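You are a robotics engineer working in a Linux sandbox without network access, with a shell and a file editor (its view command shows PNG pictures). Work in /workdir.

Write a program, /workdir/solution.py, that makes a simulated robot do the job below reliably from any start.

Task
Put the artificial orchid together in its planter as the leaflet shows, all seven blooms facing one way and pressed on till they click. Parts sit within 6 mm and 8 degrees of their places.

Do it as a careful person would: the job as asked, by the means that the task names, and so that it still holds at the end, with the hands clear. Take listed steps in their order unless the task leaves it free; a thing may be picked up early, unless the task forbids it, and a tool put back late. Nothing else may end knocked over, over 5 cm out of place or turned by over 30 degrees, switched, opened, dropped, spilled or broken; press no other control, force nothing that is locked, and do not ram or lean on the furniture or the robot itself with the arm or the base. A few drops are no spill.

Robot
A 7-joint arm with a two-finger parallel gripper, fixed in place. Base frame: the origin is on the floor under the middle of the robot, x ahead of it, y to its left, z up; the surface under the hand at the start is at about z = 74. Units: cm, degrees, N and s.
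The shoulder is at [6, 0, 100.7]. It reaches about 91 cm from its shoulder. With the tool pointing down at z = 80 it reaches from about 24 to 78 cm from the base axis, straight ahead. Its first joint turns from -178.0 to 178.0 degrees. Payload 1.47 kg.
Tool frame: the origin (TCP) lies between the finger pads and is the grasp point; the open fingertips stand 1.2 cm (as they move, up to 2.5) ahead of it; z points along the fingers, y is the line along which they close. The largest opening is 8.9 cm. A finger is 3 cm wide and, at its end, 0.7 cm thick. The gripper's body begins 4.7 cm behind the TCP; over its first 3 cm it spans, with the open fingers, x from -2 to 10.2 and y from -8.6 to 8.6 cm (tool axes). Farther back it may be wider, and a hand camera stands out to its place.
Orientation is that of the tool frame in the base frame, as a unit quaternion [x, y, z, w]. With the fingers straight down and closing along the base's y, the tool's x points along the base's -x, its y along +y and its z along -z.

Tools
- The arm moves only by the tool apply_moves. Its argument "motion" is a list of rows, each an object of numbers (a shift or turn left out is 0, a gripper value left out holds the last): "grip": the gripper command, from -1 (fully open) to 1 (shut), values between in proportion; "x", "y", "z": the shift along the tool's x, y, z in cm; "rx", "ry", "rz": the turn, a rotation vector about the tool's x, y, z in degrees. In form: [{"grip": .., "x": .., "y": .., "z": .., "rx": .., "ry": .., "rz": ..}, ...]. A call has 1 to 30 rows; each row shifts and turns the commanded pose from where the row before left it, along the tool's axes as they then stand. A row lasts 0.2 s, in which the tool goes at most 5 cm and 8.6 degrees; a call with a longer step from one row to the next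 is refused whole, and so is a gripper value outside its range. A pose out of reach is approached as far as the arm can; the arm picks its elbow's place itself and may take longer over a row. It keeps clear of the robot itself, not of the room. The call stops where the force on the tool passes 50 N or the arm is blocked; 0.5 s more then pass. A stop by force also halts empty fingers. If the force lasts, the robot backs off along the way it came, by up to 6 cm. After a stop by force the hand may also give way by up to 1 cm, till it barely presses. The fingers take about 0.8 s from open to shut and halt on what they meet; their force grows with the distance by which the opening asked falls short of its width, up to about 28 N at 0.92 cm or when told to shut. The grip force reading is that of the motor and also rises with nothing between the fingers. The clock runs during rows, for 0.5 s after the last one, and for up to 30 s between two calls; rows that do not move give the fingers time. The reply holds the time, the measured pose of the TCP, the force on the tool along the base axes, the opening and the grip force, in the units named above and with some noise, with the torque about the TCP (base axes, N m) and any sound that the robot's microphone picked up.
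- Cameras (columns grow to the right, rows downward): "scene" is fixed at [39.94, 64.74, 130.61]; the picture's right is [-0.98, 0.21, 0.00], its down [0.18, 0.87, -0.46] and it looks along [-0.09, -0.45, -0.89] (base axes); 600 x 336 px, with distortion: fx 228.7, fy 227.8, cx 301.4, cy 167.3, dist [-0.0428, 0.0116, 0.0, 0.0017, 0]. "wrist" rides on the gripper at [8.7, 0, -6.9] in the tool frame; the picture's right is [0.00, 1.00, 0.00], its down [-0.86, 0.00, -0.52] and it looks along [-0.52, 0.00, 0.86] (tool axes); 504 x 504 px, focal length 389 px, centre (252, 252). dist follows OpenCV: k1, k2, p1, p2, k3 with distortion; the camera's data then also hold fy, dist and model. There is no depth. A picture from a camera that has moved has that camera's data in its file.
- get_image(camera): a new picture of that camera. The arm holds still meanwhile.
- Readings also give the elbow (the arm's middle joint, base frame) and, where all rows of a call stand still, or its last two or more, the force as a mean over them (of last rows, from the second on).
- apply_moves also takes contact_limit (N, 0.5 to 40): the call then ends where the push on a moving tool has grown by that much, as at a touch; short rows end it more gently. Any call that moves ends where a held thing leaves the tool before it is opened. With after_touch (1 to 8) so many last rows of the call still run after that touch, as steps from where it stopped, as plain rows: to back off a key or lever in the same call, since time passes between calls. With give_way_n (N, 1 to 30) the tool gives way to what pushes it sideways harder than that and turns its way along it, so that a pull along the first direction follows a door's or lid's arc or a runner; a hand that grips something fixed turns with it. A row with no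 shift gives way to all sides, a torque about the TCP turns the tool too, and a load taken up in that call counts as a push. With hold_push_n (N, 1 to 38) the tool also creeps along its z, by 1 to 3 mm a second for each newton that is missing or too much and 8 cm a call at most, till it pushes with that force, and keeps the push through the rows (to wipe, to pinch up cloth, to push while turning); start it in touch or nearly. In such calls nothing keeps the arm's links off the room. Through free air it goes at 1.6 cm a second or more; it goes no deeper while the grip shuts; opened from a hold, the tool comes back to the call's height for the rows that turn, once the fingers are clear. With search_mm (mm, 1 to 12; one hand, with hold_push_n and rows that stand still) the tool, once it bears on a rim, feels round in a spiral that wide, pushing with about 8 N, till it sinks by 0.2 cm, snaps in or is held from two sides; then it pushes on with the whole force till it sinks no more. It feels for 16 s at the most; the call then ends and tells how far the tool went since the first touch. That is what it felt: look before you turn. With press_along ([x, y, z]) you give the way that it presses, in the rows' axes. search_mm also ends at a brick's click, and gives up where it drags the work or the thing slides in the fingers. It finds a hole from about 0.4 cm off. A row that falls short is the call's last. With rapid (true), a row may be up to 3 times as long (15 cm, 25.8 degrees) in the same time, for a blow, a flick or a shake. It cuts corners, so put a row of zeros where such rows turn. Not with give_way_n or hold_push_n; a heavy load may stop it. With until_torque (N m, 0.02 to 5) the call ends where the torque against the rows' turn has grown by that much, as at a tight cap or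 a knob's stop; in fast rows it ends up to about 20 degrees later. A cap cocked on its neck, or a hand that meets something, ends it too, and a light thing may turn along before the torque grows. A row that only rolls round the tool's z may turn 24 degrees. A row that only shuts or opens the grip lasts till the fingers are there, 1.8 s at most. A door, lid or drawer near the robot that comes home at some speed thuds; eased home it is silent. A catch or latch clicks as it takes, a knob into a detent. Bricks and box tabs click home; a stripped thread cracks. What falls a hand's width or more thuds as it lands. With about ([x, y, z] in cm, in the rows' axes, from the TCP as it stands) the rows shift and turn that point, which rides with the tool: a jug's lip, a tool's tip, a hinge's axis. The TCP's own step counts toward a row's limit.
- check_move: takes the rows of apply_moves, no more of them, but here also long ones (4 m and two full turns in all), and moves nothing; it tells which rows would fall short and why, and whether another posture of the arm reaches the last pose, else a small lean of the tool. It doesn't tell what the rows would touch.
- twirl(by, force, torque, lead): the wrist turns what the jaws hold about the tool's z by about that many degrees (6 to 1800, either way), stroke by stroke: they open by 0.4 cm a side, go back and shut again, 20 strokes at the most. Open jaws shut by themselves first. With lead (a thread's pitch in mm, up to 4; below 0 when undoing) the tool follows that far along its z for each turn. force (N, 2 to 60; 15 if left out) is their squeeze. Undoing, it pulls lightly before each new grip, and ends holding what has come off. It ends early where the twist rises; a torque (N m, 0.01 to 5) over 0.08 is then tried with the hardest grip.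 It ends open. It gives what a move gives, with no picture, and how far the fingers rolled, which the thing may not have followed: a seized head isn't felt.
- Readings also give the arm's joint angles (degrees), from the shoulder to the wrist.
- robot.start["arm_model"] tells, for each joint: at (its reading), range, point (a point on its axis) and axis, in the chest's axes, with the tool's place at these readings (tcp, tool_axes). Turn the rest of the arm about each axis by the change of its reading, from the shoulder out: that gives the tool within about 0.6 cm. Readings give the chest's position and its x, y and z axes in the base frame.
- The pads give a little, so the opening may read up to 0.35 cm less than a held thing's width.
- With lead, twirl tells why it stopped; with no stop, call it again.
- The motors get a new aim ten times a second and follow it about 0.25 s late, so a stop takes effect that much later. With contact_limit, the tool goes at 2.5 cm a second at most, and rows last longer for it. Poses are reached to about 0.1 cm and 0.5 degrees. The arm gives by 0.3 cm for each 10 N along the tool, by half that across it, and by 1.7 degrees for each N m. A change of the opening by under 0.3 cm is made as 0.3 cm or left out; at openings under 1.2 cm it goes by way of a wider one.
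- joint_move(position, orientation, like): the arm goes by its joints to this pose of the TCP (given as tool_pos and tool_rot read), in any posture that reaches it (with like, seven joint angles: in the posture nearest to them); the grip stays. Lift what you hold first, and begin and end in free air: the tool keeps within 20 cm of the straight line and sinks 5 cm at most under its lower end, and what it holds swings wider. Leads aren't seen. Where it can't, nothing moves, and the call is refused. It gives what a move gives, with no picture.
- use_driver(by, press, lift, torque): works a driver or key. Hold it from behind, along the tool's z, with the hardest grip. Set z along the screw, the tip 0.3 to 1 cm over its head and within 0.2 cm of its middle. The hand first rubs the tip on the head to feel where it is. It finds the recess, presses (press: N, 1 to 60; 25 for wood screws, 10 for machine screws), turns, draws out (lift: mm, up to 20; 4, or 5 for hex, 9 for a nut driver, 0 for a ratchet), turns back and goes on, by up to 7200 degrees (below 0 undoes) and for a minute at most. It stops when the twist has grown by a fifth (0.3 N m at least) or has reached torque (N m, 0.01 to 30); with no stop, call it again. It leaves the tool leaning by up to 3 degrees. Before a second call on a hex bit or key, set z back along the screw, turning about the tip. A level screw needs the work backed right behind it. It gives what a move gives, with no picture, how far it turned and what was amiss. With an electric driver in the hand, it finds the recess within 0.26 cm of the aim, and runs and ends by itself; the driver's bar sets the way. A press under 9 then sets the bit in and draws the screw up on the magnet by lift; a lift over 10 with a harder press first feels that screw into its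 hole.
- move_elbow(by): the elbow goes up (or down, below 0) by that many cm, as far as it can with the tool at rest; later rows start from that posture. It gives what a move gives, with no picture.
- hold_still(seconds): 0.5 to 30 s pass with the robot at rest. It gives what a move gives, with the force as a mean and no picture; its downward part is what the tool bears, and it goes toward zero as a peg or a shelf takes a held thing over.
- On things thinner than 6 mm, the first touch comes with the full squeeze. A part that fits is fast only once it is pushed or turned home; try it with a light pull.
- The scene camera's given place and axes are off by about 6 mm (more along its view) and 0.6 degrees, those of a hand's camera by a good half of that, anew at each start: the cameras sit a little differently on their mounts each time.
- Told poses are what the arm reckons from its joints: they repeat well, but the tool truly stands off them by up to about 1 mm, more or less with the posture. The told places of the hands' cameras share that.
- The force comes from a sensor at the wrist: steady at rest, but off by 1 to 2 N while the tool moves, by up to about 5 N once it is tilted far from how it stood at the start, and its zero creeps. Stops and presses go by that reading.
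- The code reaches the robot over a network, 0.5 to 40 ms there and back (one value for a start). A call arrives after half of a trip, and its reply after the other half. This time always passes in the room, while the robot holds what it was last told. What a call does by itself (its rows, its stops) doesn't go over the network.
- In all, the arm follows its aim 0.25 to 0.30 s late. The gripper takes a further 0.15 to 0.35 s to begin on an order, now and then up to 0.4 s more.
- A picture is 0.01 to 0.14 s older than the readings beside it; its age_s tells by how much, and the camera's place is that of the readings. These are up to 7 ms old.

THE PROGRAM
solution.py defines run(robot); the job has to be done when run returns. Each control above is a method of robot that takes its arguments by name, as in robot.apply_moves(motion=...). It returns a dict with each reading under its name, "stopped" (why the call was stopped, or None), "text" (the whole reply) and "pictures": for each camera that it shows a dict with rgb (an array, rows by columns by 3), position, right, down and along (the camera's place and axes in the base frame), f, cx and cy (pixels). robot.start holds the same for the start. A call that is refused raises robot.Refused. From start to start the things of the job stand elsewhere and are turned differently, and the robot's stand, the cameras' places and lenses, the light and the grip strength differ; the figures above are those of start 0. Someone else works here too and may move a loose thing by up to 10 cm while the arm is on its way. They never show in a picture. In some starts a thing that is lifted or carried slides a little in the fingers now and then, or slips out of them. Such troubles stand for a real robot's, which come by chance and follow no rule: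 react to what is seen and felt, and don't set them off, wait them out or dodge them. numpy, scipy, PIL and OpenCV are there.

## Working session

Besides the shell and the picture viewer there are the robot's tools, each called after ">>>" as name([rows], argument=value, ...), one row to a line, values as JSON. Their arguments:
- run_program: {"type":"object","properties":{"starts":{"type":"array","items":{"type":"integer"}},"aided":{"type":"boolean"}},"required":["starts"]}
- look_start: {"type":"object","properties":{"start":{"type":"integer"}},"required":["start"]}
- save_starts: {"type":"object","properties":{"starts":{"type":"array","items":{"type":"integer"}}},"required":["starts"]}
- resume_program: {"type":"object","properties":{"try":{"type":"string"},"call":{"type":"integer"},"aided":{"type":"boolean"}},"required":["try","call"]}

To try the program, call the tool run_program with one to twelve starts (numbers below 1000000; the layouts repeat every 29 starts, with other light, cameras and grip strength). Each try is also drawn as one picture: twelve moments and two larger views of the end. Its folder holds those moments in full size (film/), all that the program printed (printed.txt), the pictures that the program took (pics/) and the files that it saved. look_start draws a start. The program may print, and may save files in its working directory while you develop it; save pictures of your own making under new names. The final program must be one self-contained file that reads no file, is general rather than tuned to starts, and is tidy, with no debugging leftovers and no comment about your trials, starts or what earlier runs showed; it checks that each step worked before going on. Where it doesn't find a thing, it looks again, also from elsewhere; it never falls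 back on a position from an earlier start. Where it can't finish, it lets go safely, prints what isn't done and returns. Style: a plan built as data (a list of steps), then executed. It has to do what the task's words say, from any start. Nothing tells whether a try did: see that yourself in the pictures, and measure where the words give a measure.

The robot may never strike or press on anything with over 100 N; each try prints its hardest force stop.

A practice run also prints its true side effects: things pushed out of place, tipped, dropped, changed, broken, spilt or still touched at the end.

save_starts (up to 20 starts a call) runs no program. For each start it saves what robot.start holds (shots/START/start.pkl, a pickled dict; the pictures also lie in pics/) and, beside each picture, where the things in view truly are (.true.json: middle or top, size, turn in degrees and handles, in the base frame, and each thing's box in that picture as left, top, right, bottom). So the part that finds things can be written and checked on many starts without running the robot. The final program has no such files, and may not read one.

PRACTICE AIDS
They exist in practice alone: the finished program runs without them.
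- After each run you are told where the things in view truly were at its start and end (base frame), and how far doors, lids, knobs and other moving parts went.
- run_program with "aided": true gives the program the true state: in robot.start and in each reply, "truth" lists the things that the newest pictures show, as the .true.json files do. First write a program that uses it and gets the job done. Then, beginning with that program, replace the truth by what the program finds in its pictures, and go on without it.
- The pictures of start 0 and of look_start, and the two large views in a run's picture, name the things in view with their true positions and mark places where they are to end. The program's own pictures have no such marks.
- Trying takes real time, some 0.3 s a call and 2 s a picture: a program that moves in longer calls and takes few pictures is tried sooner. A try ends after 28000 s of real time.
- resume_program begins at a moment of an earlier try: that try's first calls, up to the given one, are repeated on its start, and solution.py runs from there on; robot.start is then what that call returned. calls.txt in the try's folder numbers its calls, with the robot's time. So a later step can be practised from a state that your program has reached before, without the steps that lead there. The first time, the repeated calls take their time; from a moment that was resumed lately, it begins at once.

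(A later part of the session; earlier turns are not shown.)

```bash
cd /workdir && cat prog/e_vision.py
```

```text
# ---------------------------------------------------------------- pictures
MOUNT = frame((-0.517, 0, 0.856), (-0.856, 0, -0.517), (8.68, 0, -6.93))


class Camera:
    """The hand camera's place on the tool and its colour balance, both found anew in each run."""

    def __init__(self):
        self.mount, self.gain = MOUNT, np.ones(3, np.float32)

    def balance(self, views):
        """Makes the table top, the darkest of the common colours, a grey of 70."""
        pixels = np.concatenate([cv2.blur(v.raw, (7, 7))[::6, ::6][~v.fingers[::6, ::6]] for v in views])
        logs = np.log(pixels + 1)
        tone = np.c_[logs[:, 1] / 3, logs[:, [0, 2]] - logs[:, 1:2]]
        tried = tone[::80]
        crowd = cKDTree(tone).query_ball_point(tried, 0.06, return_length=True)
        dark = tried[:, 0] < tried[crowd > 0.35 * crowd.max(), 0].min() + 0.1
        table = length(tone - tried[(crowd * dark).argmax()]) < 0.1
        self.gain = (70 / np.median(pixels[table], 0)).astype(np.float32)


def ramp(value, low, high):
    return np.clip((value - low) / (high - low), 0, 1)


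def sample(image, pixels):
    """The image's values at any array of pixels; zero outside."""
    flat = pixels.reshape(-1, 2).astype(np.float32)
    rows = np.concatenate([flat, np.zeros((256 - len(flat) % 256, 2), np.float32)]).reshape(-1, 256, 2)
    values = cv2.remap(image, rows, None, cv2.INTER_LINEAR).reshape((-1,) + image.shape[2:])
    return values[:len(flat)].reshape(pixels.shape[:-1] + image.shape[2:])


class View:
    """A picture of the hand camera, with the tool's pose and the hand's opening as they were."""

    def __init__(self, camera, picture, tool_place, width):
        self.camera, self.raw, self.load = camera, picture['rgb'].astype(np.float32), []
        self.focal, self.centre = picture['f'], np.array([picture['cx'], picture['cy']]) - 0.5
        self.size = np.array(self.raw.shape[1::-1])
        self.tool = pose((frame(picture['along'], picture['down'], 0) @ inverse(MOUNT))[:3, :3], tool_place)
        self.hand = Thing('hand', self.tool, finger_boxes(width))

    @property
    def T(self):
        return self.tool @ self.camera.mount

    def project(self, points):
        T = self.T
        local = (points - T[:3, 3]) @ T[:3, :3]
        return self.focal * local[..., :2] / np.maximum(local[..., 2:], 0.5) + self.centre

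    def scale(self, point):
        """Pixels to a cm at that point."""
        return self.focal / max(3, np.dot(point - self.T[:3, 3], self.T[:3, 2]))

    def covers(self, pixels, margin=0):
        return ((pixels > margin) & (pixels < self.size - 1 - margin)).all(-1)

    def shows(self, thing):
        pixels = self.project(apply(thing.T, thing.shape.hull))
        ahead = (apply(thing.T, thing.shape.hull) - self.T[:3, 3]) @ self.T[:3, 2] > 1
        return ahead.any() and (pixels[ahead].max(0) > 0).all() and (pixels[ahead].min(0) < self.size).all()

    def silhouette(self, T, pieces, zoom=1):
        mask = np.zeros(self.size[::-1] * zoom, np.uint8)
        corners = (self.project(apply(T, np.concatenate(pieces))) + 0.5) * zoom - 0.5
        corners = np.round(np.clip(corners, -9000, 9000) * 16).astype(np.int32)
        for piece in np.split(corners, np.cumsum([len(piece) for piece in pieces[:-1]], dtype=int)):
            cv2.fillConvexPoly(mask, cv2.convexHull(piece), 1, cv2.LINE_8, 4)
        return mask

    def shadow(self, things, grow=0):
        """The pixels that the things cover."""
        mask = np.zeros(self.size[::-1], np.uint8)
        for thing in things:
            if self.shows(thing):
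                mask |= self.silhouette(thing.T, thing.shape.pieces)
        return cv2.dilate(mask, np.ones((2 * grow + 1,) * 2, np.uint8)) > 0

    def stray(self, colour, things, grow):
        """The pixels that have that colour, though none of the things can give it to them."""
        known = self.fingers | self.shadow([thing for thing in things if colour in thing.shape.coloured], grow)
        return (self.colours[colour] > 0.6) & ~known

    def depths(self, things):
        """For each pixel, about how far the nearest of the things is."""
        depths = np.full(self.size[::-1], 999, np.float32)
        pieces = [apply(thing.T, piece) for thing in things if self.shows(thing) for piece in thing.shape.pieces]
        away = [length(piece.mean(0) - self.T[:3, 3]) for piece in pieces]
        for i in np.argsort(away)[::-1]:
            corners = np.clip(self.project(pieces[i]), -9000, 9000).round().astype(np.int32)
            cv2.fillConvexPoly(depths, cv2.convexHull(corners), float(away[i]))
        return cv2.erode(depths, np.ones((7, 7), np.uint8))

    def fingers(self):
        """The pixels that the hand and its load cover."""
        return self.shadow([self.hand] + self.load, 6)

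    def image(self):
        return self.raw * self.camera.gain

    def colours(self):
        """How surely each pixel has each of the colours that matter."""
        r, g, b = cv2.split(cv2.GaussianBlur(self.image, (0, 0), 0.7))
        total = r + g + b + 30
        plain = 1 - ramp((np.maximum(np.maximum(r, g), b) - np.minimum(np.minimum(r, g), b)) / total, 0.06, 0.09)
        return {'green': ramp(np.minimum(2 * g - r - b, 3 * (g - r)) / total, 0.04, 0.10),
                'pink': ramp((np.minimum(r, b) - g) / total, 0.01, 0.05),
                'wood': ramp((r - b) / total, 0.06, 0.09) * ramp(r - g, 0, 8) * ramp(g - b, 0, 8),
                'black': 1 - ramp(r + g + b, 18, 32),
                'white': ramp(g, 115, 145) * plain}


# ---------------------------------------------------------------- fitting shapes to edges
def outline(view, T, pieces):
    """Points on the outline of the pieces, in their own frame, with their outward directions in the picture."""
    corners = np.concatenate(pieces)
    pixels = view.project(apply(T, corners)).astype(np.float32)
    starts = np.cumsum([0] + [len(piece) for piece in pieces])
    rings = [a + cv2.convexHull(pixels[a:b], returnPoints=False)[:, 0] for a, b in zip(starts, starts[1:])]
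    i, j = np.concatenate(rings), np.concatenate([np.roll(ring, -1) for ring in rings])
    shown = view.covers(pixels[i], -150) & view.covers(pixels[j], -150)
    i, j = i[shown], j[shown]
    sides = pixels[j] - pixels[i]
    run = np.r_[0, np.cumsum(length(sides))]
    at = np.arange(1, run[-1], max(2.0, 0.15 * view.scale(apply(T, corners.mean(0)))))
    k = np.searchsorted(run, at) - 1
    part = ((at - run[k]) / (run[k + 1] - run[k]))[:, None]
    normals = unit(sides[k, ::-1] * (1, -1))
    beyond = (pixels[i[k]] + part * sides[k])[:, None] + normals[:, None] * np.array([[1.1], [2.5]])
    free = sample(view.silhouette(T, pieces, 2), np.round(2 * beyond + 0.5)).max(1) == 0
    return (corners[i[k]] * (1 - part) + corners[j[k]] * part)[free], normals[free]


def nearest_edges(view, pixels, normals, reach, colour, scale):
    """The offset along each normal to the likeliest edge, and how clear that is. With no colour, light must end."""
    steps = np.arange(-round(reach) - 3, round(reach) + 3.1, 0.5)
    probes = pixels[:, None] + normals[:, None] * steps[:, None]
    slope = 2 * ndimage.gaussian_filter1d(sample(view.image, probes), 1.4, axis=1, order=1, mode='nearest')
    slope = length(slope) if colour else np.maximum(0, -slope[..., 0])
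    inner = slope[:, 6:-6]
    clear = (inner >= slope[:, 5:-7]) & (inner >= slope[:, 7:-5])
    clear = clear * inner / (inner + 6) * (1 - 0.3 * np.abs(steps[6:-6]) / reach)
    if colour:
        sure = np.maximum(sample(view.colours[colour], probes), 0.8 * sample(view.colours['black'], probes))
        past_sheen = sample(view.colours[colour], pixels[:, None] - normals[:, None] * scale * np.array([[0.4], [0.9]]))
        inside = np.maximum(np.maximum(sure[:, 2:-10], sure[:, 4:-8]), 0.55 * past_sheen.max(1, keepdims=True))
        clear *= inside * (1 - 0.45 * np.minimum(sure[:, 10:-2], sure[:, 11:-1]))
    rows, best = np.arange(len(pixels)), clear.argmax(1)
    before, peak, after = (slope[rows, best + k] for k in (5, 6, 7))
    between_steps = np.clip((before - after) / (2 * (before - 2 * peak + after) - 1e-6), -1, 1)
    return steps[best + 6] + 0.5 * between_steps, clear[rows, best]


class Sight:
    """What one view shows of one thing, given the other things that may hide it or blend with it."""

    def __init__(self, view, thing, others):
        self.view, self.thing, others = view, thing, others + view.load
        self.screens = [view.hand] + [t for t in others if isinstance(t.shape, Block) and t.kind != 'room']
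        self.depths = view.depths([t for t in others if isinstance(t.shape, Part)])

    def visible(self, points, margin):
        eye, pixels = self.view.T[:3, 3], self.view.project(points)
        ok = self.view.covers(pixels, margin) & ((points - eye) @ self.view.T[:3, 2] > 3)
        ok &= sample(self.depths, pixels.round()) > length(points - eye) + 0.7
        for screen in self.screens:
            ok &= ~screen.shape.crosses(screen.local(eye), screen.local(points))
        return ok

    def expected(self, T):
        """For each colour, the points of the thing at pose T that should show as edges, and their normals."""
        view, shape = self.view, self.thing.shape
        if isinstance(shape, Block):
            marks = self.thing.marks
            marks = marks[~shape.crosses(apply(inverse(T), view.T[:3, 3]), marks[:, 0])]
            at, along, dark = np.moveaxis(view.project(apply(T, marks)), 1, 0)
            normals = unit((along - at)[:, ::-1] * (1, -1))
            yield None, marks[:, 0], normals * np.sign(dots(normals, dark - at))[:, None]
            return
        depth = {colour: length(apply(T, spots.mean(0)) - view.T[:3, 3]) for colour, spots in shape.spots.items()}
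        nearer = []
        for colour in sorted(depth, key=depth.get):
            points, normals = outline(view, T, shape.coloured[colour])
            if nearer and len(points):
                free = sample(view.silhouette(T, nearer), view.project(apply(T, points))) == 0
                points, normals = points[free], normals[free]
            yield colour, points, normals
            nearer = nearer + shape.coloured[colour]

    def match(self, T, reach):
        """Finds edges within reach (cm) of the expected ones. Tells how many were expected."""
        self.scale = self.view.scale(apply(T, self.thing.shape.middle))
        reach = np.clip(reach * self.scale, 2, 30)
        found, count = [np.zeros((0, 7))], 0
        for colour, points, normals in self.expected(T):
            if not len(points):
                continue
            pixels = self.view.project(apply(T, points))
            ok = self.visible(apply(T, points), 5)
            if ok.any():
                off, clear = nearest_edges(self.view, pixels[ok], normals[ok], reach, colour, self.scale)
                found.append(np.c_[points[ok], normals[ok], pixels[ok] + off[:, None] * normals[ok]][clear > 0.25])
                count += ok.sum()
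        self.points, self.normals, self.edges = np.split(np.concatenate(found), [3, 5], axis=1)
        self.reach = reach
        return count

    def misses(self, T):
        return dots(self.view.project(apply(T, self.points)) - self.edges, self.normals)

    def equations(self, T, pivot, margin=0):
        """Weighted misses, and their slopes: for a nudge about the pivot, the margin and a nudge of the camera."""
        C, world = self.view.T, apply(T, self.points)
        local = (world - C[:3, 3]) @ C[:3, :3]
        pull = np.c_[self.normals, -dots(self.normals, local[:, :2]) / local[:, 2]] * self.view.focal / local[:, 2:]
        push, lever = pull @ C[:3, :3].T @ pivot[:3, :3], (world - pivot[:3, 3]) @ pivot[:3, :3]
        miss = self.misses(T) + margin
        weight = 0.5 / np.sqrt(1 + (miss / max(0.6, self.reach / 4)) ** 2)
        slopes = np.c_[push, np.radians(np.cross(lever, push)), np.ones(len(miss)), -pull, -np.radians(np.cross(local, pull))]
        return miss * weight, slopes * weight[:, None]


FREE = (3, 3, 3, 30, 30, 30)
LEVEL = (0.5, 0.5, 0.08, 0.25, 0.25, 2)
LYING = (1, 1, 0.2, 5, 5, 10)
SEATED = (0.2, 0.2, 0.1, 2, 2, 4)


def fit(thing, views, others, spread=FREE, reaches=(1.0, 0.6, 0.3, 0.15, 0.1), pivot=None, prior=None):
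    """The pose near thing.T that suits the edges best, the share of edges that agree, and their number.

    spread tells how far the thing may shift and turn from the prior pose, along and about the pivot's axes.
    """
    pivot = shift(thing.middle) if pivot is None else pivot
    others = [other for other in others if other is not thing]
    sights = [Sight(view, thing, others) for view in views if view.shows(thing)]
    held = inverse(pivot) @ (thing.T if prior is None else prior)
    T, v, count = thing.T, np.r_[offset(pivot, thing.T @ inverse(held)), 0], 0
    stiff = 1 / np.r_[spread, 0.4] ** 2  # the seventh unknown is a margin, in pixels, by which all edges stand out
    for reach in reaches if sights else ():
        count = sum(sight.match(T, reach) for sight in sights)
        trust = min(1, 80 / (count + 1))
        for _ in range(4):
            miss, slopes = map(np.concatenate, zip(*(sight.equations(T, pivot @ shift(v[:3]), v[6]) for sight in sights)))
            J = slopes[:, :7]
            v = v - np.linalg.solve(trust * J.T @ J + np.diag(stiff), trust * J.T @ miss + stiff * v)
            T = pivot @ nudge(v) @ held
    agree = sum((np.abs(sight.misses(T)) < max(1.2, 0.08 * sight.scale)).sum() for sight in sights)
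    return rigid(T), agree / max(count, 1), count


def calibrate(camera, things, views, others):
    """Finds the camera's mount together with the poses of some level blocks."""
    sights = [[Sight(view, thing, [t for t in others if t is not thing]) for view in views if view.shows(thing)]
              for thing in things]
    stiff = 1 / np.r_[np.tile((3, 3, 0.005, 0.02, 0.02, 30), len(things)), 0.5, 0.5, 0.5, 0.5, 0.5, 0.5] ** 2
    starts = [thing.nominal for thing in things]
    v = np.concatenate([offset(T, thing.T) for T, thing in zip(starts, things)] + [offset(MOUNT, camera.mount)])
    for reach in (1.0, 0.6, 0.3, 0.2, 0.1, 0.1):
        for thing, group in zip(things, sights):
            for sight in group:
                sight.match(thing.T, min(reach, 0.25) if thing.kind == 'moss' else reach)
        for _ in range(3):
            A, b = np.diag(stiff), stiff * v
            for k, (thing, group) in enumerate(zip(things, sights)):
                miss, J = map(np.concatenate, zip(*(sight.equations(thing.T, thing.T) for sight in group)))
                J, columns = np.delete(J, 6, 1), np.r_[6 * k:6 * k + 6, -6:0]
                A[np.ix_(columns, columns)] += J.T @ J
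                b[columns] += J.T @ miss
            v = v - np.linalg.solve(A, b)
            camera.mount = MOUNT @ nudge(v[-6:])
            for k, thing in enumerate(things):
                thing.T = starts[k] @ nudge(v[6 * k:6 * k + 6])


# ---------------------------------------------------------------- finding things
class Chart:
    """The table seen from above, put together from views, in cells of half a cm."""
    CELL = 0.5
    XS, YS = np.arange(-30, 115, CELL), np.arange(-100, 115, CELL)

    def __init__(self, views):
        self.views = views

    def layer(self, colour, z):
        """The mean of that colour in the plane at height z, and how many views see each cell."""
        points = np.stack(np.broadcast_arrays(self.XS, self.YS[:, None], z), -1)
        total, seen = np.zeros((2,) + points.shape[:2], np.float32)
        for view in self.views:
            pixels, free = view.project(points), (~view.fingers).astype(np.float32)
            total += sample(view.colours[colour] * free, pixels)
            seen += sample(free, pixels)
        return total / np.maximum(seen, 0.01), seen

    def peaks(self, colour, z, boxes, yaws, count):
        """The level poses at which the colour best suits a pattern of boxes (x from, x to, half y, weight)."""
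        layer, seen = self.layer(colour, z)
        layer = np.where(seen > 0.5, layer, 0.3).astype(np.float32)
        radius = max(math.hypot(max(-box[0], box[1]), box[2]) for box in boxes)
        x, y = np.meshgrid(*[np.arange(-int(radius / self.CELL), int(radius / self.CELL) + 1) * self.CELL] * 2)
        best, best_yaw = np.full(layer.shape, -9.0), np.zeros(layer.shape)
        for yaw in yaws:
            u, v = x * cos(yaw) + y * sin(yaw), y * cos(yaw) - x * sin(yaw)
            pattern, taken = np.zeros(x.shape, np.float32), np.zeros(x.shape, bool)
            for low, high, half, weight in boxes:
                box = (u >= low) & (u <= high) & (np.abs(v) <= half) & ~taken
                pattern[box], taken = weight / box.sum(), taken | box
            score = cv2.filter2D(layer, -1, pattern)
            best_yaw[score > best] = yaw
            best = np.maximum(best, score)
        rows, columns = np.nonzero((best == ndimage.maximum_filter(best, 7)) & (best > 0.25))
        order = np.argsort(-best[rows, columns])[:count]
        return [(best[i, j], upright(self.XS[j], self.YS[i], z, best_yaw[i, j]))
                for i, j in zip(rows[order], columns[order])]


def patch(half_x, half_y):
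    """The pattern of a rectangle of one colour with none of it round about."""
    return [(-half_x + 1.2, half_x - 1.2, half_y - 1.2, 0.3), (-half_x, half_x, half_y, 0.7),
            (-half_x - 1.5, half_x + 1.5, half_y + 1.5, -1)]


PATTERNS = {
    'planter': ('white', [(-8.6, 8.6, 2.9, 0), (-10, 10, 4.4, 1), (-12, 12, 6.4, -1)]),
    'leaflet': ('white', [(0, 3, 21, 1), (0, 3, 24, -0.5), (-3, 0, 24, -0.7)]),
    'moss': ('green', patch(8.5, 2.8)),
    'leaf rack': ('wood', patch(13.5, 4.5)),
    'bloom rack': ('wood', patch(13, 5.4)),
    'spike rack': ('wood', patch(12, 4.5)),
}


def find_block(kind, views, others):
    """The likeliest block of that kind as it stands on the table, with a score, or None."""
    colour, boxes = PATTERNS[kind]
    yaws = range(0, 360, 4) if kind == 'leaflet' else range(0, 180, 4)
    tries = {'moss': [shift(x, y, 0) for x, y in grid([0, -0.6, 0.6], [0, -0.6, 0.6])],
             'leaf rack': [np.eye(4), turn(Z, 180)]}.get(kind, [np.eye(4)])
    reaches = (0.4, 0.3, 0.15) if kind == 'moss' else (2, 1, 0.5, 0.3)
    best = None
    for match, T in Chart(views).peaks(colour, TABLE + HEIGHTS[kind], boxes, yaws, 4):
        if any(other.distance(T[None, :3, 3] - Z)[0] < 0 for other in others if other.kind in PATTERNS):
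            continue
        for change in tries:
            thing = Thing(kind, T @ change)
            thing.T, agree, count = fit(thing, views, others, (3, 3, 0.3, 0.5, 0.5, 30), reaches, shift(thing.place))
            thing.score = agree * count / (count + 15) + match
            if count > 40 and thing.score > (best.score if best else 0.85):
                best = thing
            if agree > 0.9:
                break
    return best


def find_racked(rack, views, others, flips):
    """The parts that stand in a rack. The rack is turned by whichever of the flips suits them best."""
    ways = []
    for flip in flips:
        parts = []
        for kind, local in RACKS[rack.kind]:
            part = Thing(kind, rack.T @ turn(Z, flip) @ local @ turn(Y, 2))
            if all(length(part.place - other.place) > 1.5 for other in others if other.base is rack):
                part.T, agree, count = fit(part, views, others, SEATED, (0.6, 0.3, 0.2), part.T)
                part.score, part.seat = agree * count / (count + 15), Seat(rack, local)
                parts.append(part)
        parts = [part for part in parts if part.score > {'leaf rack': 0.7, 'spike rack': 0.5}.get(rack.kind, 0.15)]
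        ways.append((flip, parts))
    flip, parts = max(ways, key=lambda way: sum(part.score ** 2 for part in way[1]))
    rack.T = rack.T @ turn(Z, flip)
    return parts


class Field:
    """For the cells round a spot: how far they lie, as the views see them, from pixels of a colour."""
    CELL = 0.4

    def __init__(self, views, colour, low, high, others):
        self.low = low
        axes = [np.arange(a, b, self.CELL) for a, b in zip(low, high)]
        points = np.stack(np.meshgrid(*axes, indexing='ij'), -1).astype(np.float32)
        flat = points.reshape(-1, 3)
        blocks = [t for t in others if isinstance(t.shape, Block) and t.distance(flat[::97]).min() < 12]
        total, seen = np.full(len(flat), 0.1), np.full(len(flat), 0.25)
        for view in views:
            pixels = view.project(flat)
            if not view.covers(pixels[::97]).any():
                continue
            stray = view.stray(colour, others, 2)
            blind = view.fingers | view.shadow([t for t in others if t.shape.coloured], 2) & ~stray
            gap = cv2.distanceTransform((~stray).astype(np.uint8), cv2.DIST_L2, 3)
            gap, free = sample(np.dstack([gap, ~blind]).astype(np.float32), pixels).T
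            gap = np.sqrt(np.minimum(gap / view.scale((low + high) / 2), 2))
            for block in blocks:
                if block.kind != 'room':
                    behind = np.flatnonzero(sample(view.shadow([block]).astype(np.uint8), pixels) * free * gap)
                    free[behind[block.shape.crosses(block.local(view.T[:3, 3]), block.local(flat[behind]))]] = 0
            total, seen = total + gap * free, seen + free
        buried = np.any([block.distance(flat) < -self.CELL for block in blocks], 0)
        self.cost = np.pad(np.where(buried, 1.5, total / seen).reshape(points.shape[:3]), 1, constant_values=1.5)

    def at(self, points):
        cells = np.clip(((points - self.low) / self.CELL + 1.5).astype(int), 0, np.array(self.cost.shape) - 1)
        return self.cost[cells[..., 0], cells[..., 1], cells[..., 2]]


def likely_poses(shape, field, spot, up):
    """Two poses of a part near the spot, with about that side up, at which its points have the right colour."""
    random = np.random.default_rng(0)
    corners, spots = spread_out(shape.hull, 12) - shape.middle, shape.spots[shape.colour] - shape.middle

    def cost(R, middles):
        hover = np.abs(middles[:, 2] + (R[:, 2] @ corners.T).min(1) - TABLE)
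        return (0.01 * np.minimum(hover, 4) + 0.5 * np.maximum(0, 0.55 - R[:, 2] @ up)
                + field.at(spots @ R.transpose(0, 2, 1) + middles[:, None]).mean(1))
    R = Rotation.random(54000, random).as_matrix()
    R = R[R[:, 2] @ up > 0.55]
    middles = spot + random.uniform(-1, 1, (len(R), 3)) * (6, 6, 0)
    middles[:, 2] = TABLE - (R[:, 2] @ corners.T).min(1) + 12 * random.random(len(R)) ** 4
    costs = cost(R, middles)
    for keep, size in zip(np.geomspace(400, 40, 30).astype(int), np.geomspace(1.2, 0.12, 30)):
        best = np.argsort(costs)[:keep]
        R, middles, costs = R[best], middles[best], costs[best]
        for _ in range(4):
            tried_R = Rotation.from_rotvec(random.normal(0, 0.2 * size, (keep, 3))).as_matrix() @ R
            tried_middles = middles + random.normal(0, 0.7 * size, (keep, 3))
            tried = cost(tried_R, tried_middles)
            better = tried < costs
            R[better], middles[better], costs[better] = tried_R[better], tried_middles[better], tried[better]
    poses = [pose(R[i], middles[i] - R[i] @ shape.middle) for i in np.argsort(costs)]
    return poses[:1] + [T for T in poses if apart(T, poses[0])[1] > 25][:1]


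def stray_spots(views, colour, others):
    """Places on the table where the views show that colour though no known thing lies there, largest first."""
    points = []
    for view in views:
        rows, columns = np.nonzero(view.stray(colour, others, 4)[::2, ::2])
        rays = np.c_[(2 * np.c_[columns, rows] - view.centre) / view.focal, np.ones(len(rows))] @ view.T[:3, :3].T
        rays = rays[rays[:, 2] < -0.3]
        points.append(thin_out(view.T[:3, 3] + rays * (TABLE + 2 - view.T[2, 3]) / rays[:, 2:], 0.5))
    points = np.concatenate(points)
    points, spots = points[length(points[:, :2]) < 100], []
    while len(points):
        crowd = cKDTree(points).query_ball_point(points, 6, return_length=True)
        if crowd.max() < 12:
            break
        spots.append(points[length(points - points[crowd.argmax()]) < 6].mean(0))
        points = points[length(points - spots[-1]) > 8]
    return spots


def find_part(kinds, views, others, spot):
    """The part of one of those kinds that lies loose near the spot, or None."""
    size = max(length(SHAPES[kind].hull - SHAPES[kind].middle).max() for kind in kinds)
    low, high = np.r_[spot[:2] - size - 6, TABLE - 0.3], np.r_[spot[:2] + size + 6, TABLE + 20]
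    field = Field(views, SHAPES[kinds[0]].colour, low, high, others)
    found = [Thing(kind, T) for kind in kinds for up in (X, Y, Z, -X, -Y, -Z)
             for T in likely_poses(SHAPES[kind], field, spot, up)]
    found = ranked(found, views, others, (0.8, 0.4))[:4]
    best = ranked(found + look_alikes(found[0]), views, others, (0.8, 0.5, 0.3, 0.2))[0]
    return best if best.score > 0.55 else None


def look_alikes(part):
    """The part turned by half turns about its main axes; a bloom also with each petal in the place of another."""
    middle, axes = shift(part.shape.middle), np.linalg.eigh(np.cov(part.shape.skin.T))[1]
    turns = [turn(axis, 180) for axis in axes.T]
    if part.kind == 'bloom':
        middle, turns = shift(PETALS), [turn(X, roll) @ turn(Z, flip) for roll, flip in grid(range(0, 360, 72), (0, 180))]
    return [part.at(part.T @ middle @ T @ inverse(middle)) for T in turns]


def ranked(guesses, views, others, reaches):
    """The guesses at a loose part, fitted to the views, the best first. One that is sunk in a block loses."""
    for guess in guesses:
        guess.T, agree, count = fit(guess, views, others, reaches=reaches)
        sunk = -min(other.distance(apply(guess.T, guess.shape.hull)).min() for other in others)
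        guess.score = agree * count / (count + 15) - 0.2 * np.clip(sunk - 0.5, 0, 1)
    return sorted(guesses, key=lambda guess: -guess.score)
```

```bash
cd /workdir && cat prog/f_control.py prog/g_bench.py
```

```text
# ---------------------------------------------------------------- moving the robot
class Arm:
    """Moves the robot and keeps its last reading."""

    def __init__(self, robot):
        self.robot, self.reading, self.grip, self.clicks = robot, robot.start, -1.0, 0

    @property
    def tool(self):
        return pose(Rotation.from_quat(self.reading['tool_rot']).as_matrix(), self.reading['tool_pos'])

    @property
    def joints(self):
        return np.array(self.reading['joint angles'], float)

    @property
    def width(self):
        return self.reading['gripper_width']

    @property
    def force(self):
        return np.array(self.reading['force'], float)

    def call(self, control, **arguments):
        """Runs one control and tells why it stopped early, if it did."""
        self.reading = getattr(self.robot, control)(**arguments)
        self.clicks += bool(re.search('^heard.*(snap|click)', self.reading['text'], re.MULTILINE))
        return self.reading['stopped']

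    def move(self, *goals, step=4.0, rest=1, **options):
        """Takes the tool through the poses in straight lines."""
        rows, here = [], self.tool
        for goal in goals:
            distance, twist = apart(here, goal)
            for T in between(here, goal, max(1, math.ceil(distance / step), math.ceil(twist / min(8, 8 * step)))):
                rows.append(dict(zip(('x', 'y', 'z', 'rx', 'ry', 'rz'), offset(here, T).tolist()), grip=self.grip))
                here = T
        rows += [{'grip': self.grip}] * rest
        for first in range(0, len(rows), 30):
            if self.call('apply_moves', motion=rows[first:first + 30], **options):
                break
        return self.reading['stopped']

    def set_hand(self, width):
        self.grip = float(np.clip(1 - 2 * width / OPEN, -1, 1))
        self.call('apply_moves', motion=[{'grip': self.grip}])

    def swing(self, goal):
        """Goes to a posture by the joints, in short stages. Tells whether the arm kept to them."""
        start, done = self.joints, 0
        stage = 1 / math.ceil(np.abs(goal - start).max() / 45 + 1e-6)
        while done < 0.999:
            for share in (1, 1.4, 0.6, 1.8, 0.3):
                ahead = min(1, done + share * stage)
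                q = start + ahead * (goal - start)
                T = tool_at(q)
                with contextlib.suppress(self.robot.Refused):
                    self.call('joint_move', position=T[:3, 3].tolist(), like=q.tolist(),
                              orientation=Rotation.from_matrix(T[:3, :3]).as_quat().tolist())
                    break
            else:
                return False
            if self.reading['stopped'] or np.abs(self.joints - q).max() > 15:
                return False
            done = ahead
        return True


# ---------------------------------------------------------------- keeping track of the things
STOCK = {'long leaf': 2, 'short leaf': 2, 'short spike': 1, 'tall spike': 1, 'bloom': 7}
COLOURS = {'leaf': 'green', 'spike': 'green', 'bloom': 'pink'}
SWEEP = ([(52, azimuth, 130, 55) for azimuth in (-48, -16, 16, 48, 80)]  # the eye's radius, azimuth and height; the
         + [(75, azimuth, 124, 67) for azimuth in (64, 32, 0, -32)])     # radius at which it looks at the table
UNKNOWN = Block((shift(75, 0, 88), (50, 120, 14)), (shift(0, 80, 88), (40, 50, 14)))
IN_HAND = (0.3, 0.1, 0.3, 4, 10, 4)
ASIDE = sorted(grid(*[np.arange(-1.6, 1.7, 0.8)] * 2), key=length)[1:]


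def polar(radius, azimuth, z):
    return np.array([radius * cos(azimuth), radius * sin(azimuth), z])


def slipped(part, pivot, most):
    """Copies of a held part as it may lie after a slip between the pads, turned by so many degrees at most."""
    step = min(12, np.degrees(1.1 / length(apply(part.T, part.shape.hull) - pivot[:3, 3]).max()))
    slips = [turn(Y, step * n) for n in range(-int(most / step), int(most / step) + 1)]
    if most:
        slips += [turn(axis, a) for axis in (X, Z) for a in (10, -10, 20, -20)]
        slips += [shift(size * way) for way in (X, Z) for size in (0.8, -0.8, 1.6, -1.6)]
    return [part.at(pivot @ slip @ inverse(pivot) @ part.T) for slip in slips]


class Bench:
    """What is known of the things on the table, with the looks and moves that keep it true."""

    def __init__(self, robot):
        self.arm, self.camera = Arm(robot), Camera()
        self.things = [Thing('room', np.eye(4))]
        self.carried = None  # the transfer whose part is in the hand
        self.ground = None  # the edges of an area that is known to be table
        self.shunned = []  # poses at which a part could not be set down
        self.sweeps, self.calibrated = 0, False

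    @property
    def held(self):
        return self.carried and self.carried.part

    def every(self, kind):
        return [thing for thing in self.things if thing.kind == kind]

    def the(self, kind):
        if not self.every(kind):
            raise Trouble(f'the {kind} is not to be seen')
        return self.every(kind)[0]

    def besides(self, *left_out):
        """The things on the table, but for these."""
        return [thing for thing in self.things if thing not in left_out and thing is not self.held]

    def family(self, base):
        """A thing with all that sits on it."""
        return [base] + [thing for child in self.things if child.base is base for thing in self.family(child)]

    def inland(self, points):
        """How far the points lie within the area that is known to be table."""
        return -(points[..., :2] @ self.ground[:, :2].T + self.ground[:, 2]).max(-1)

    def relocate(self, thing, T):
        change = T @ inverse(thing.T)
        for member in self.family(thing.base if thing.kind == 'moss' and thing.base else thing):
            member.T = rigid(change @ member.T)

    def forget(self, thing):
        self.things = [other for other in self.things if other not in self.family(thing)]

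    # ---- moving
    def space(self, things):
        load = self.held and apply(inverse(self.carried.grasp), self.held.shape.skin)
        return Space(things, self.arm.width, load)

    def go(self, tools, ways=(), margin=0.0, extra=()):
        """Takes the tool to whichever of the poses is easiest to get to. Tells whether there was one."""
        space, tools, options = self.space(self.besides() + list(extra)), np.array(tools), []
        for tool in tools[space.tool_room(tools) > margin] if margin else tools:
            options += zip(*space.stances(tool, self.arm.joints, ways, keep=3, step=12.0 if margin else 4.0))
        for gap, (goal, _) in itertools.product((3.5, 1.8), sorted(options, key=lambda option: option[1])[:4]):
            path = space.route(self.arm.joints, goal, gap)
            arrived = path and all(self.arm.swing(posture) for posture in path)
            self.check_grip()
            if arrived:
                return True
        return False

    def move(self, *tools, **options):
        stopped = self.arm.move(*tools, **options)
        self.check_grip()
        return stopped

    def check_grip(self):
        """Raises Trouble if the part has left the hand."""
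        if self.held:
            self.held.T = self.arm.tool @ inverse(self.carried.grasp)
            if self.arm.width < 0.08:
                part, self.carried = self.held, None
                self.forget(part)
                raise Trouble(f'the {part.kind} slipped out of the hand')

    # ---- looking
    def picture(self):
        self.arm.call('hold_still', seconds=0.5)
        self.check_grip()
        picture = self.arm.robot.get_image(camera='wrist')['pictures']['wrist']
        view = View(self.camera, picture, self.arm.reading['tool_pos'], self.arm.width)
        if self.held:
            self.held.T = view.tool @ inverse(self.carried.grasp)
            view.load = [Thing(self.held.kind, self.held.T)]
        return view

    def look(self, point, count=2, distance=22, unlike=()):
        """Close views of a point, from sides that differ from each other and from those of the given views."""
        if not self.held:
            self.arm.set_hand(OPEN)
        views = []
        screens = [thing for thing in self.besides()
                   if thing.distance(point[None]) > 0.7 and length(thing.middle - point) > 0.1]
        for further, tilt in ((0, 25), (6, 25), (6, 45), (14, 25), (14, 45), (6, 60)):
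            ways = np.array([polar(sin(tilt), azimuth, cos(tilt)) for azimuth in range(0, 360, 30)])
            lines = point + ways[:, None] * np.arange(1, distance, 0.5)[:, None]
            eyes = point + (distance + further) * ways[ball_room(screens, lines, np.zeros(lines.shape[1])) > 0.3]
            while len(views) < count:
                tools = [frame(point - eye, -Z, eye) @ turn(X, -6) @ inverse(MOUNT) for eye in eyes
                         if all(angle(eye - point, view.T[:3, 3] - point) > 28 for view in [*unlike, *views])]
                if not tools or not self.go(tools, margin=3):
                    break
                views.append(self.picture())
        return views

    def track(self, thing, views, reaches=(0.6, 0.3, 0.15, 0.1), enough=0.5):
        """Corrects a thing's pose by the views. Tells whether they show it there; None if they can't."""
        others = self.besides(thing)
        spread = LEVEL if isinstance(thing.shape, Block) else SEATED if thing.seat else LYING
        pivot = shift(thing.middle) if spread is LYING else thing.nominal
        T, agree, count = fit(thing, views, others, spread, reaches, pivot, thing.nominal)
        for x, y in ASIDE if spread is LEVEL and count > 15 else ():
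            if agree > 0.85:
                break
            moved = thing.nominal @ shift(x, y, 0)
            trial = fit(thing.at(moved), views, others, spread, reaches, moved)
            if trial[1] > max(0.8, agree + 0.12) and trial[2] > 30:
                T, agree, count = trial
        if count < 6:
            return None
        if agree < enough * (0.5 if thing.kind == 'bloom' else 1):
            return False if count > 15 else None
        self.relocate(thing, T)
        return True

    def track_hold(self, view):
        """Finds how the part lies in the fingers now. Tells whether the view shows it."""
        part, others, view.load = self.held, self.besides(), []
        pivot = view.tool @ shift(0, 0, fingertip(self.arm.width) - 1)
        found = [fit(part, [view], others, (1e-3,) * 6, (0.1,), pivot)]
        for T, most, enough in ((part.T, 0, 0.96), (part.T, 35, 0.55), (view.tool @ inverse(self.carried.planned), 120, 0)):
            for guess in slipped(part.at(T), pivot, most):
                guess.T = fit(guess, [view], others, IN_HAND, (0.8, 0.5, 0.3), pivot)[0]
                found.append(fit(guess, [view], others, IN_HAND, (0.3, 0.15, 0.1), pivot))
            agree, count, moved = np.array([(agree, count, part.away(T)) for T, agree, count in found]).T
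            doubt = 0.01 if part.failures else 0.08
            scores = agree * (count / (count.max() + 1)) ** 0.3 * np.minimum(1, count / 25)
            scores -= np.interp(moved, (0, 0.8, 4, 20), (0, doubt, doubt, 0.45))
            if max(scores) > enough:
                break
        if max(scores) > 0.35:
            part.T = found[np.argmax(scores)][0]
            self.carried.grasp = rigid(inverse(part.T) @ view.tool)
        self.carried.blind = part.sort == 'spike' and not Sight(view, part, []).visible(apply(part.T, [Z, 2.5 * Z]), 5).any()
        view.load = [Thing(part.kind, part.T)]
        return max(scores) > 0.35

    def examine(self, part):
        """Looks closely at a loose part. Unless it clearly lies as thought, other poses are tried too."""
        views, others = self.look(part.middle), self.besides(part)
        best = ranked([part.at(part.T)], views, others, (1.0, 0.6, 0.3, 0.15))[0]
        if views and best.score < 0.88:
            views += self.look(part.middle, 2, unlike=views)
            guesses = [best, *look_alikes(best), find_part([part.kind], views, others, part.middle)]
            best = ranked(list(filter(None, guesses)), views, others, (0.6, 0.3, 0.15))[0]
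        if views and best.score < 0.55:
            self.forget(part)
            raise Trouble(f'the {part.kind} is not where it was')
        part.T, part.examined = best.T, True

    # ---- finding everything
    def sweep(self):
        """Views of the whole table; each sweep takes them from slightly other places."""
        unknown = [] if self.calibrated else [Thing('unknown', np.eye(4), UNKNOWN)]
        if not self.held:
            self.arm.set_hand(OPEN)
        if not self.calibrated:
            self.move(raised(self.arm.tool, 117 - self.arm.tool[2, 3]), rest=0)
        aside, views = (0, 10, -10)[self.sweeps % 3], []
        for radius, azimuth, height, aim in SWEEP if self.arm.joints[0] < 16 else SWEEP[4::-1] + SWEEP[:4:-1]:
            eye, target = polar(radius, azimuth + aside, height), polar(aim, azimuth + aside, TABLE)
            tools = [frame(target - eye, X, eye) @ turn(Z, roll) @ inverse(MOUNT) for roll in range(0, 360, 45)]
            if self.go(tools, margin=2, extra=unknown):
                views.append(self.picture())
        self.sweeps += 1
        if len(views) < 3:
            raise Trouble('the arm cannot get a view of the table')
        return views

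    def survey(self):
        """Looks over the whole table, and finds what has moved or is missing."""
        views = self.sweep()
        if not self.calibrated:
            self.start_afresh(views)
        else:
            self.recheck(views)
        self.find_blocks(views)
        self.find_in_racks(views)
        if not self.calibrated:
            self.tune_camera(views)
        self.find_loose(views)
        for spot in self.hiding_places(views):
            if self.missing():
                near = self.look(spot, 2, 26)
                self.find_in_racks(views + near)
                self.find_loose(views + near, spot)
        if self.ground is None:
            covered = np.concatenate([apply(thing.T, thing.shape.hull) for thing in self.things[1:] if not thing.base])
            self.ground = ConvexHull(covered[:, :2]).equations

    def tune_camera(self, views):
        """Finds the camera's mount more closely, with near views of the moss."""
        planter, moss = self.the('planter'), self.the('moss')
        near = self.look(moss.place)
        self.track(moss, near, enough=0.25)
        calibrate(self.camera, [planter, moss], views + near, self.things)
        if not self.track(moss, near, enough=0.7):
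            raise Trouble('the moss is not where it was')
        self.calibrated = moss.examined = True

    def start_afresh(self, views):
        self.things = self.every('room')
        self.camera.balance(views)
        for kind in ('planter', 'moss'):
            self.things += filter(None, [find_block(kind, views, self.things)])
            self.the(kind)
            calibrate(self.camera, self.things[1:], views, self.things)

    def recheck(self, views):
        """Follows the blocks that have moved, and forgets the parts that are gone."""
        for thing in self.besides(self.the('room')):
            if isinstance(thing.shape, Block) and not thing.base and not self.track(thing, views):
                found = find_block(thing.kind, views, self.besides(*self.family(thing)))
                if found:
                    self.relocate(thing, min(found.T, found.T @ turn(Z, 180), key=lambda T: apart(T, thing.T)[1]))
        for thing in self.besides():
            if thing.kind == 'moss' and thing.base:
                self.track(thing, views)
            if isinstance(thing.shape, Part) and (not thing.base or thing.failures):
                if self.track(thing, views, (0.6, 0.3, 0.2), 0.35 if thing.seat else 0.55) is False:
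                    self.forget(thing)

    def find_blocks(self, views):
        while True:
            found = [find_block(kind, views, self.besides()) for kind in PATTERNS if not self.every(kind)]
            if not any(found):
                return
            self.things.append(max(filter(None, found), key=lambda block: block.score))

    def missing(self):
        return [kind for kind, count in STOCK.items() if len(self.every(kind)) < count]

    def find_in_racks(self, views):
        for rack in self.racks_of(self.missing()):
            flips = (0,) if rack.examined else (0, 180)
            for part in sorted(find_racked(rack, views, self.besides(), flips), key=lambda part: -part.score):
                if part.kind in self.missing():
                    self.things.append(part)
                    rack.examined = True

    def racks_of(self, kinds):
        return [thing for thing in self.things if any(kind in kinds for kind, _ in RACKS.get(thing.kind, ()))]

    def find_loose(self, views, only_near=None):
        for sort, colour in COLOURS.items():
            tried = []
            while len(tried) < 4:
                kinds = [kind for kind in self.missing() if kind.endswith(sort)]
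                spots = [spot for spot in stray_spots(views, colour, self.besides()) if kinds
                         and all(length(spot - other) > 3 for other in tried)
                         and (only_near is None or length(spot - only_near) < 12)]
                if not spots:
                    break
                part = find_part(kinds, views, self.besides(), spots[0])
                if part:
                    self.things.append(part)
                else:
                    tried.append(spots[0])

    def hiding_places(self, views):
        """The places that are worth a closer look for the missing parts."""
        colours = {COLOURS[kind.split()[-1]] for kind in self.missing()}
        return ([spot for colour in sorted(colours) for spot in stray_spots(views, colour, self.besides())[:3]]
                + [rack.place + 3 * Z for rack in self.racks_of(self.missing())])
```

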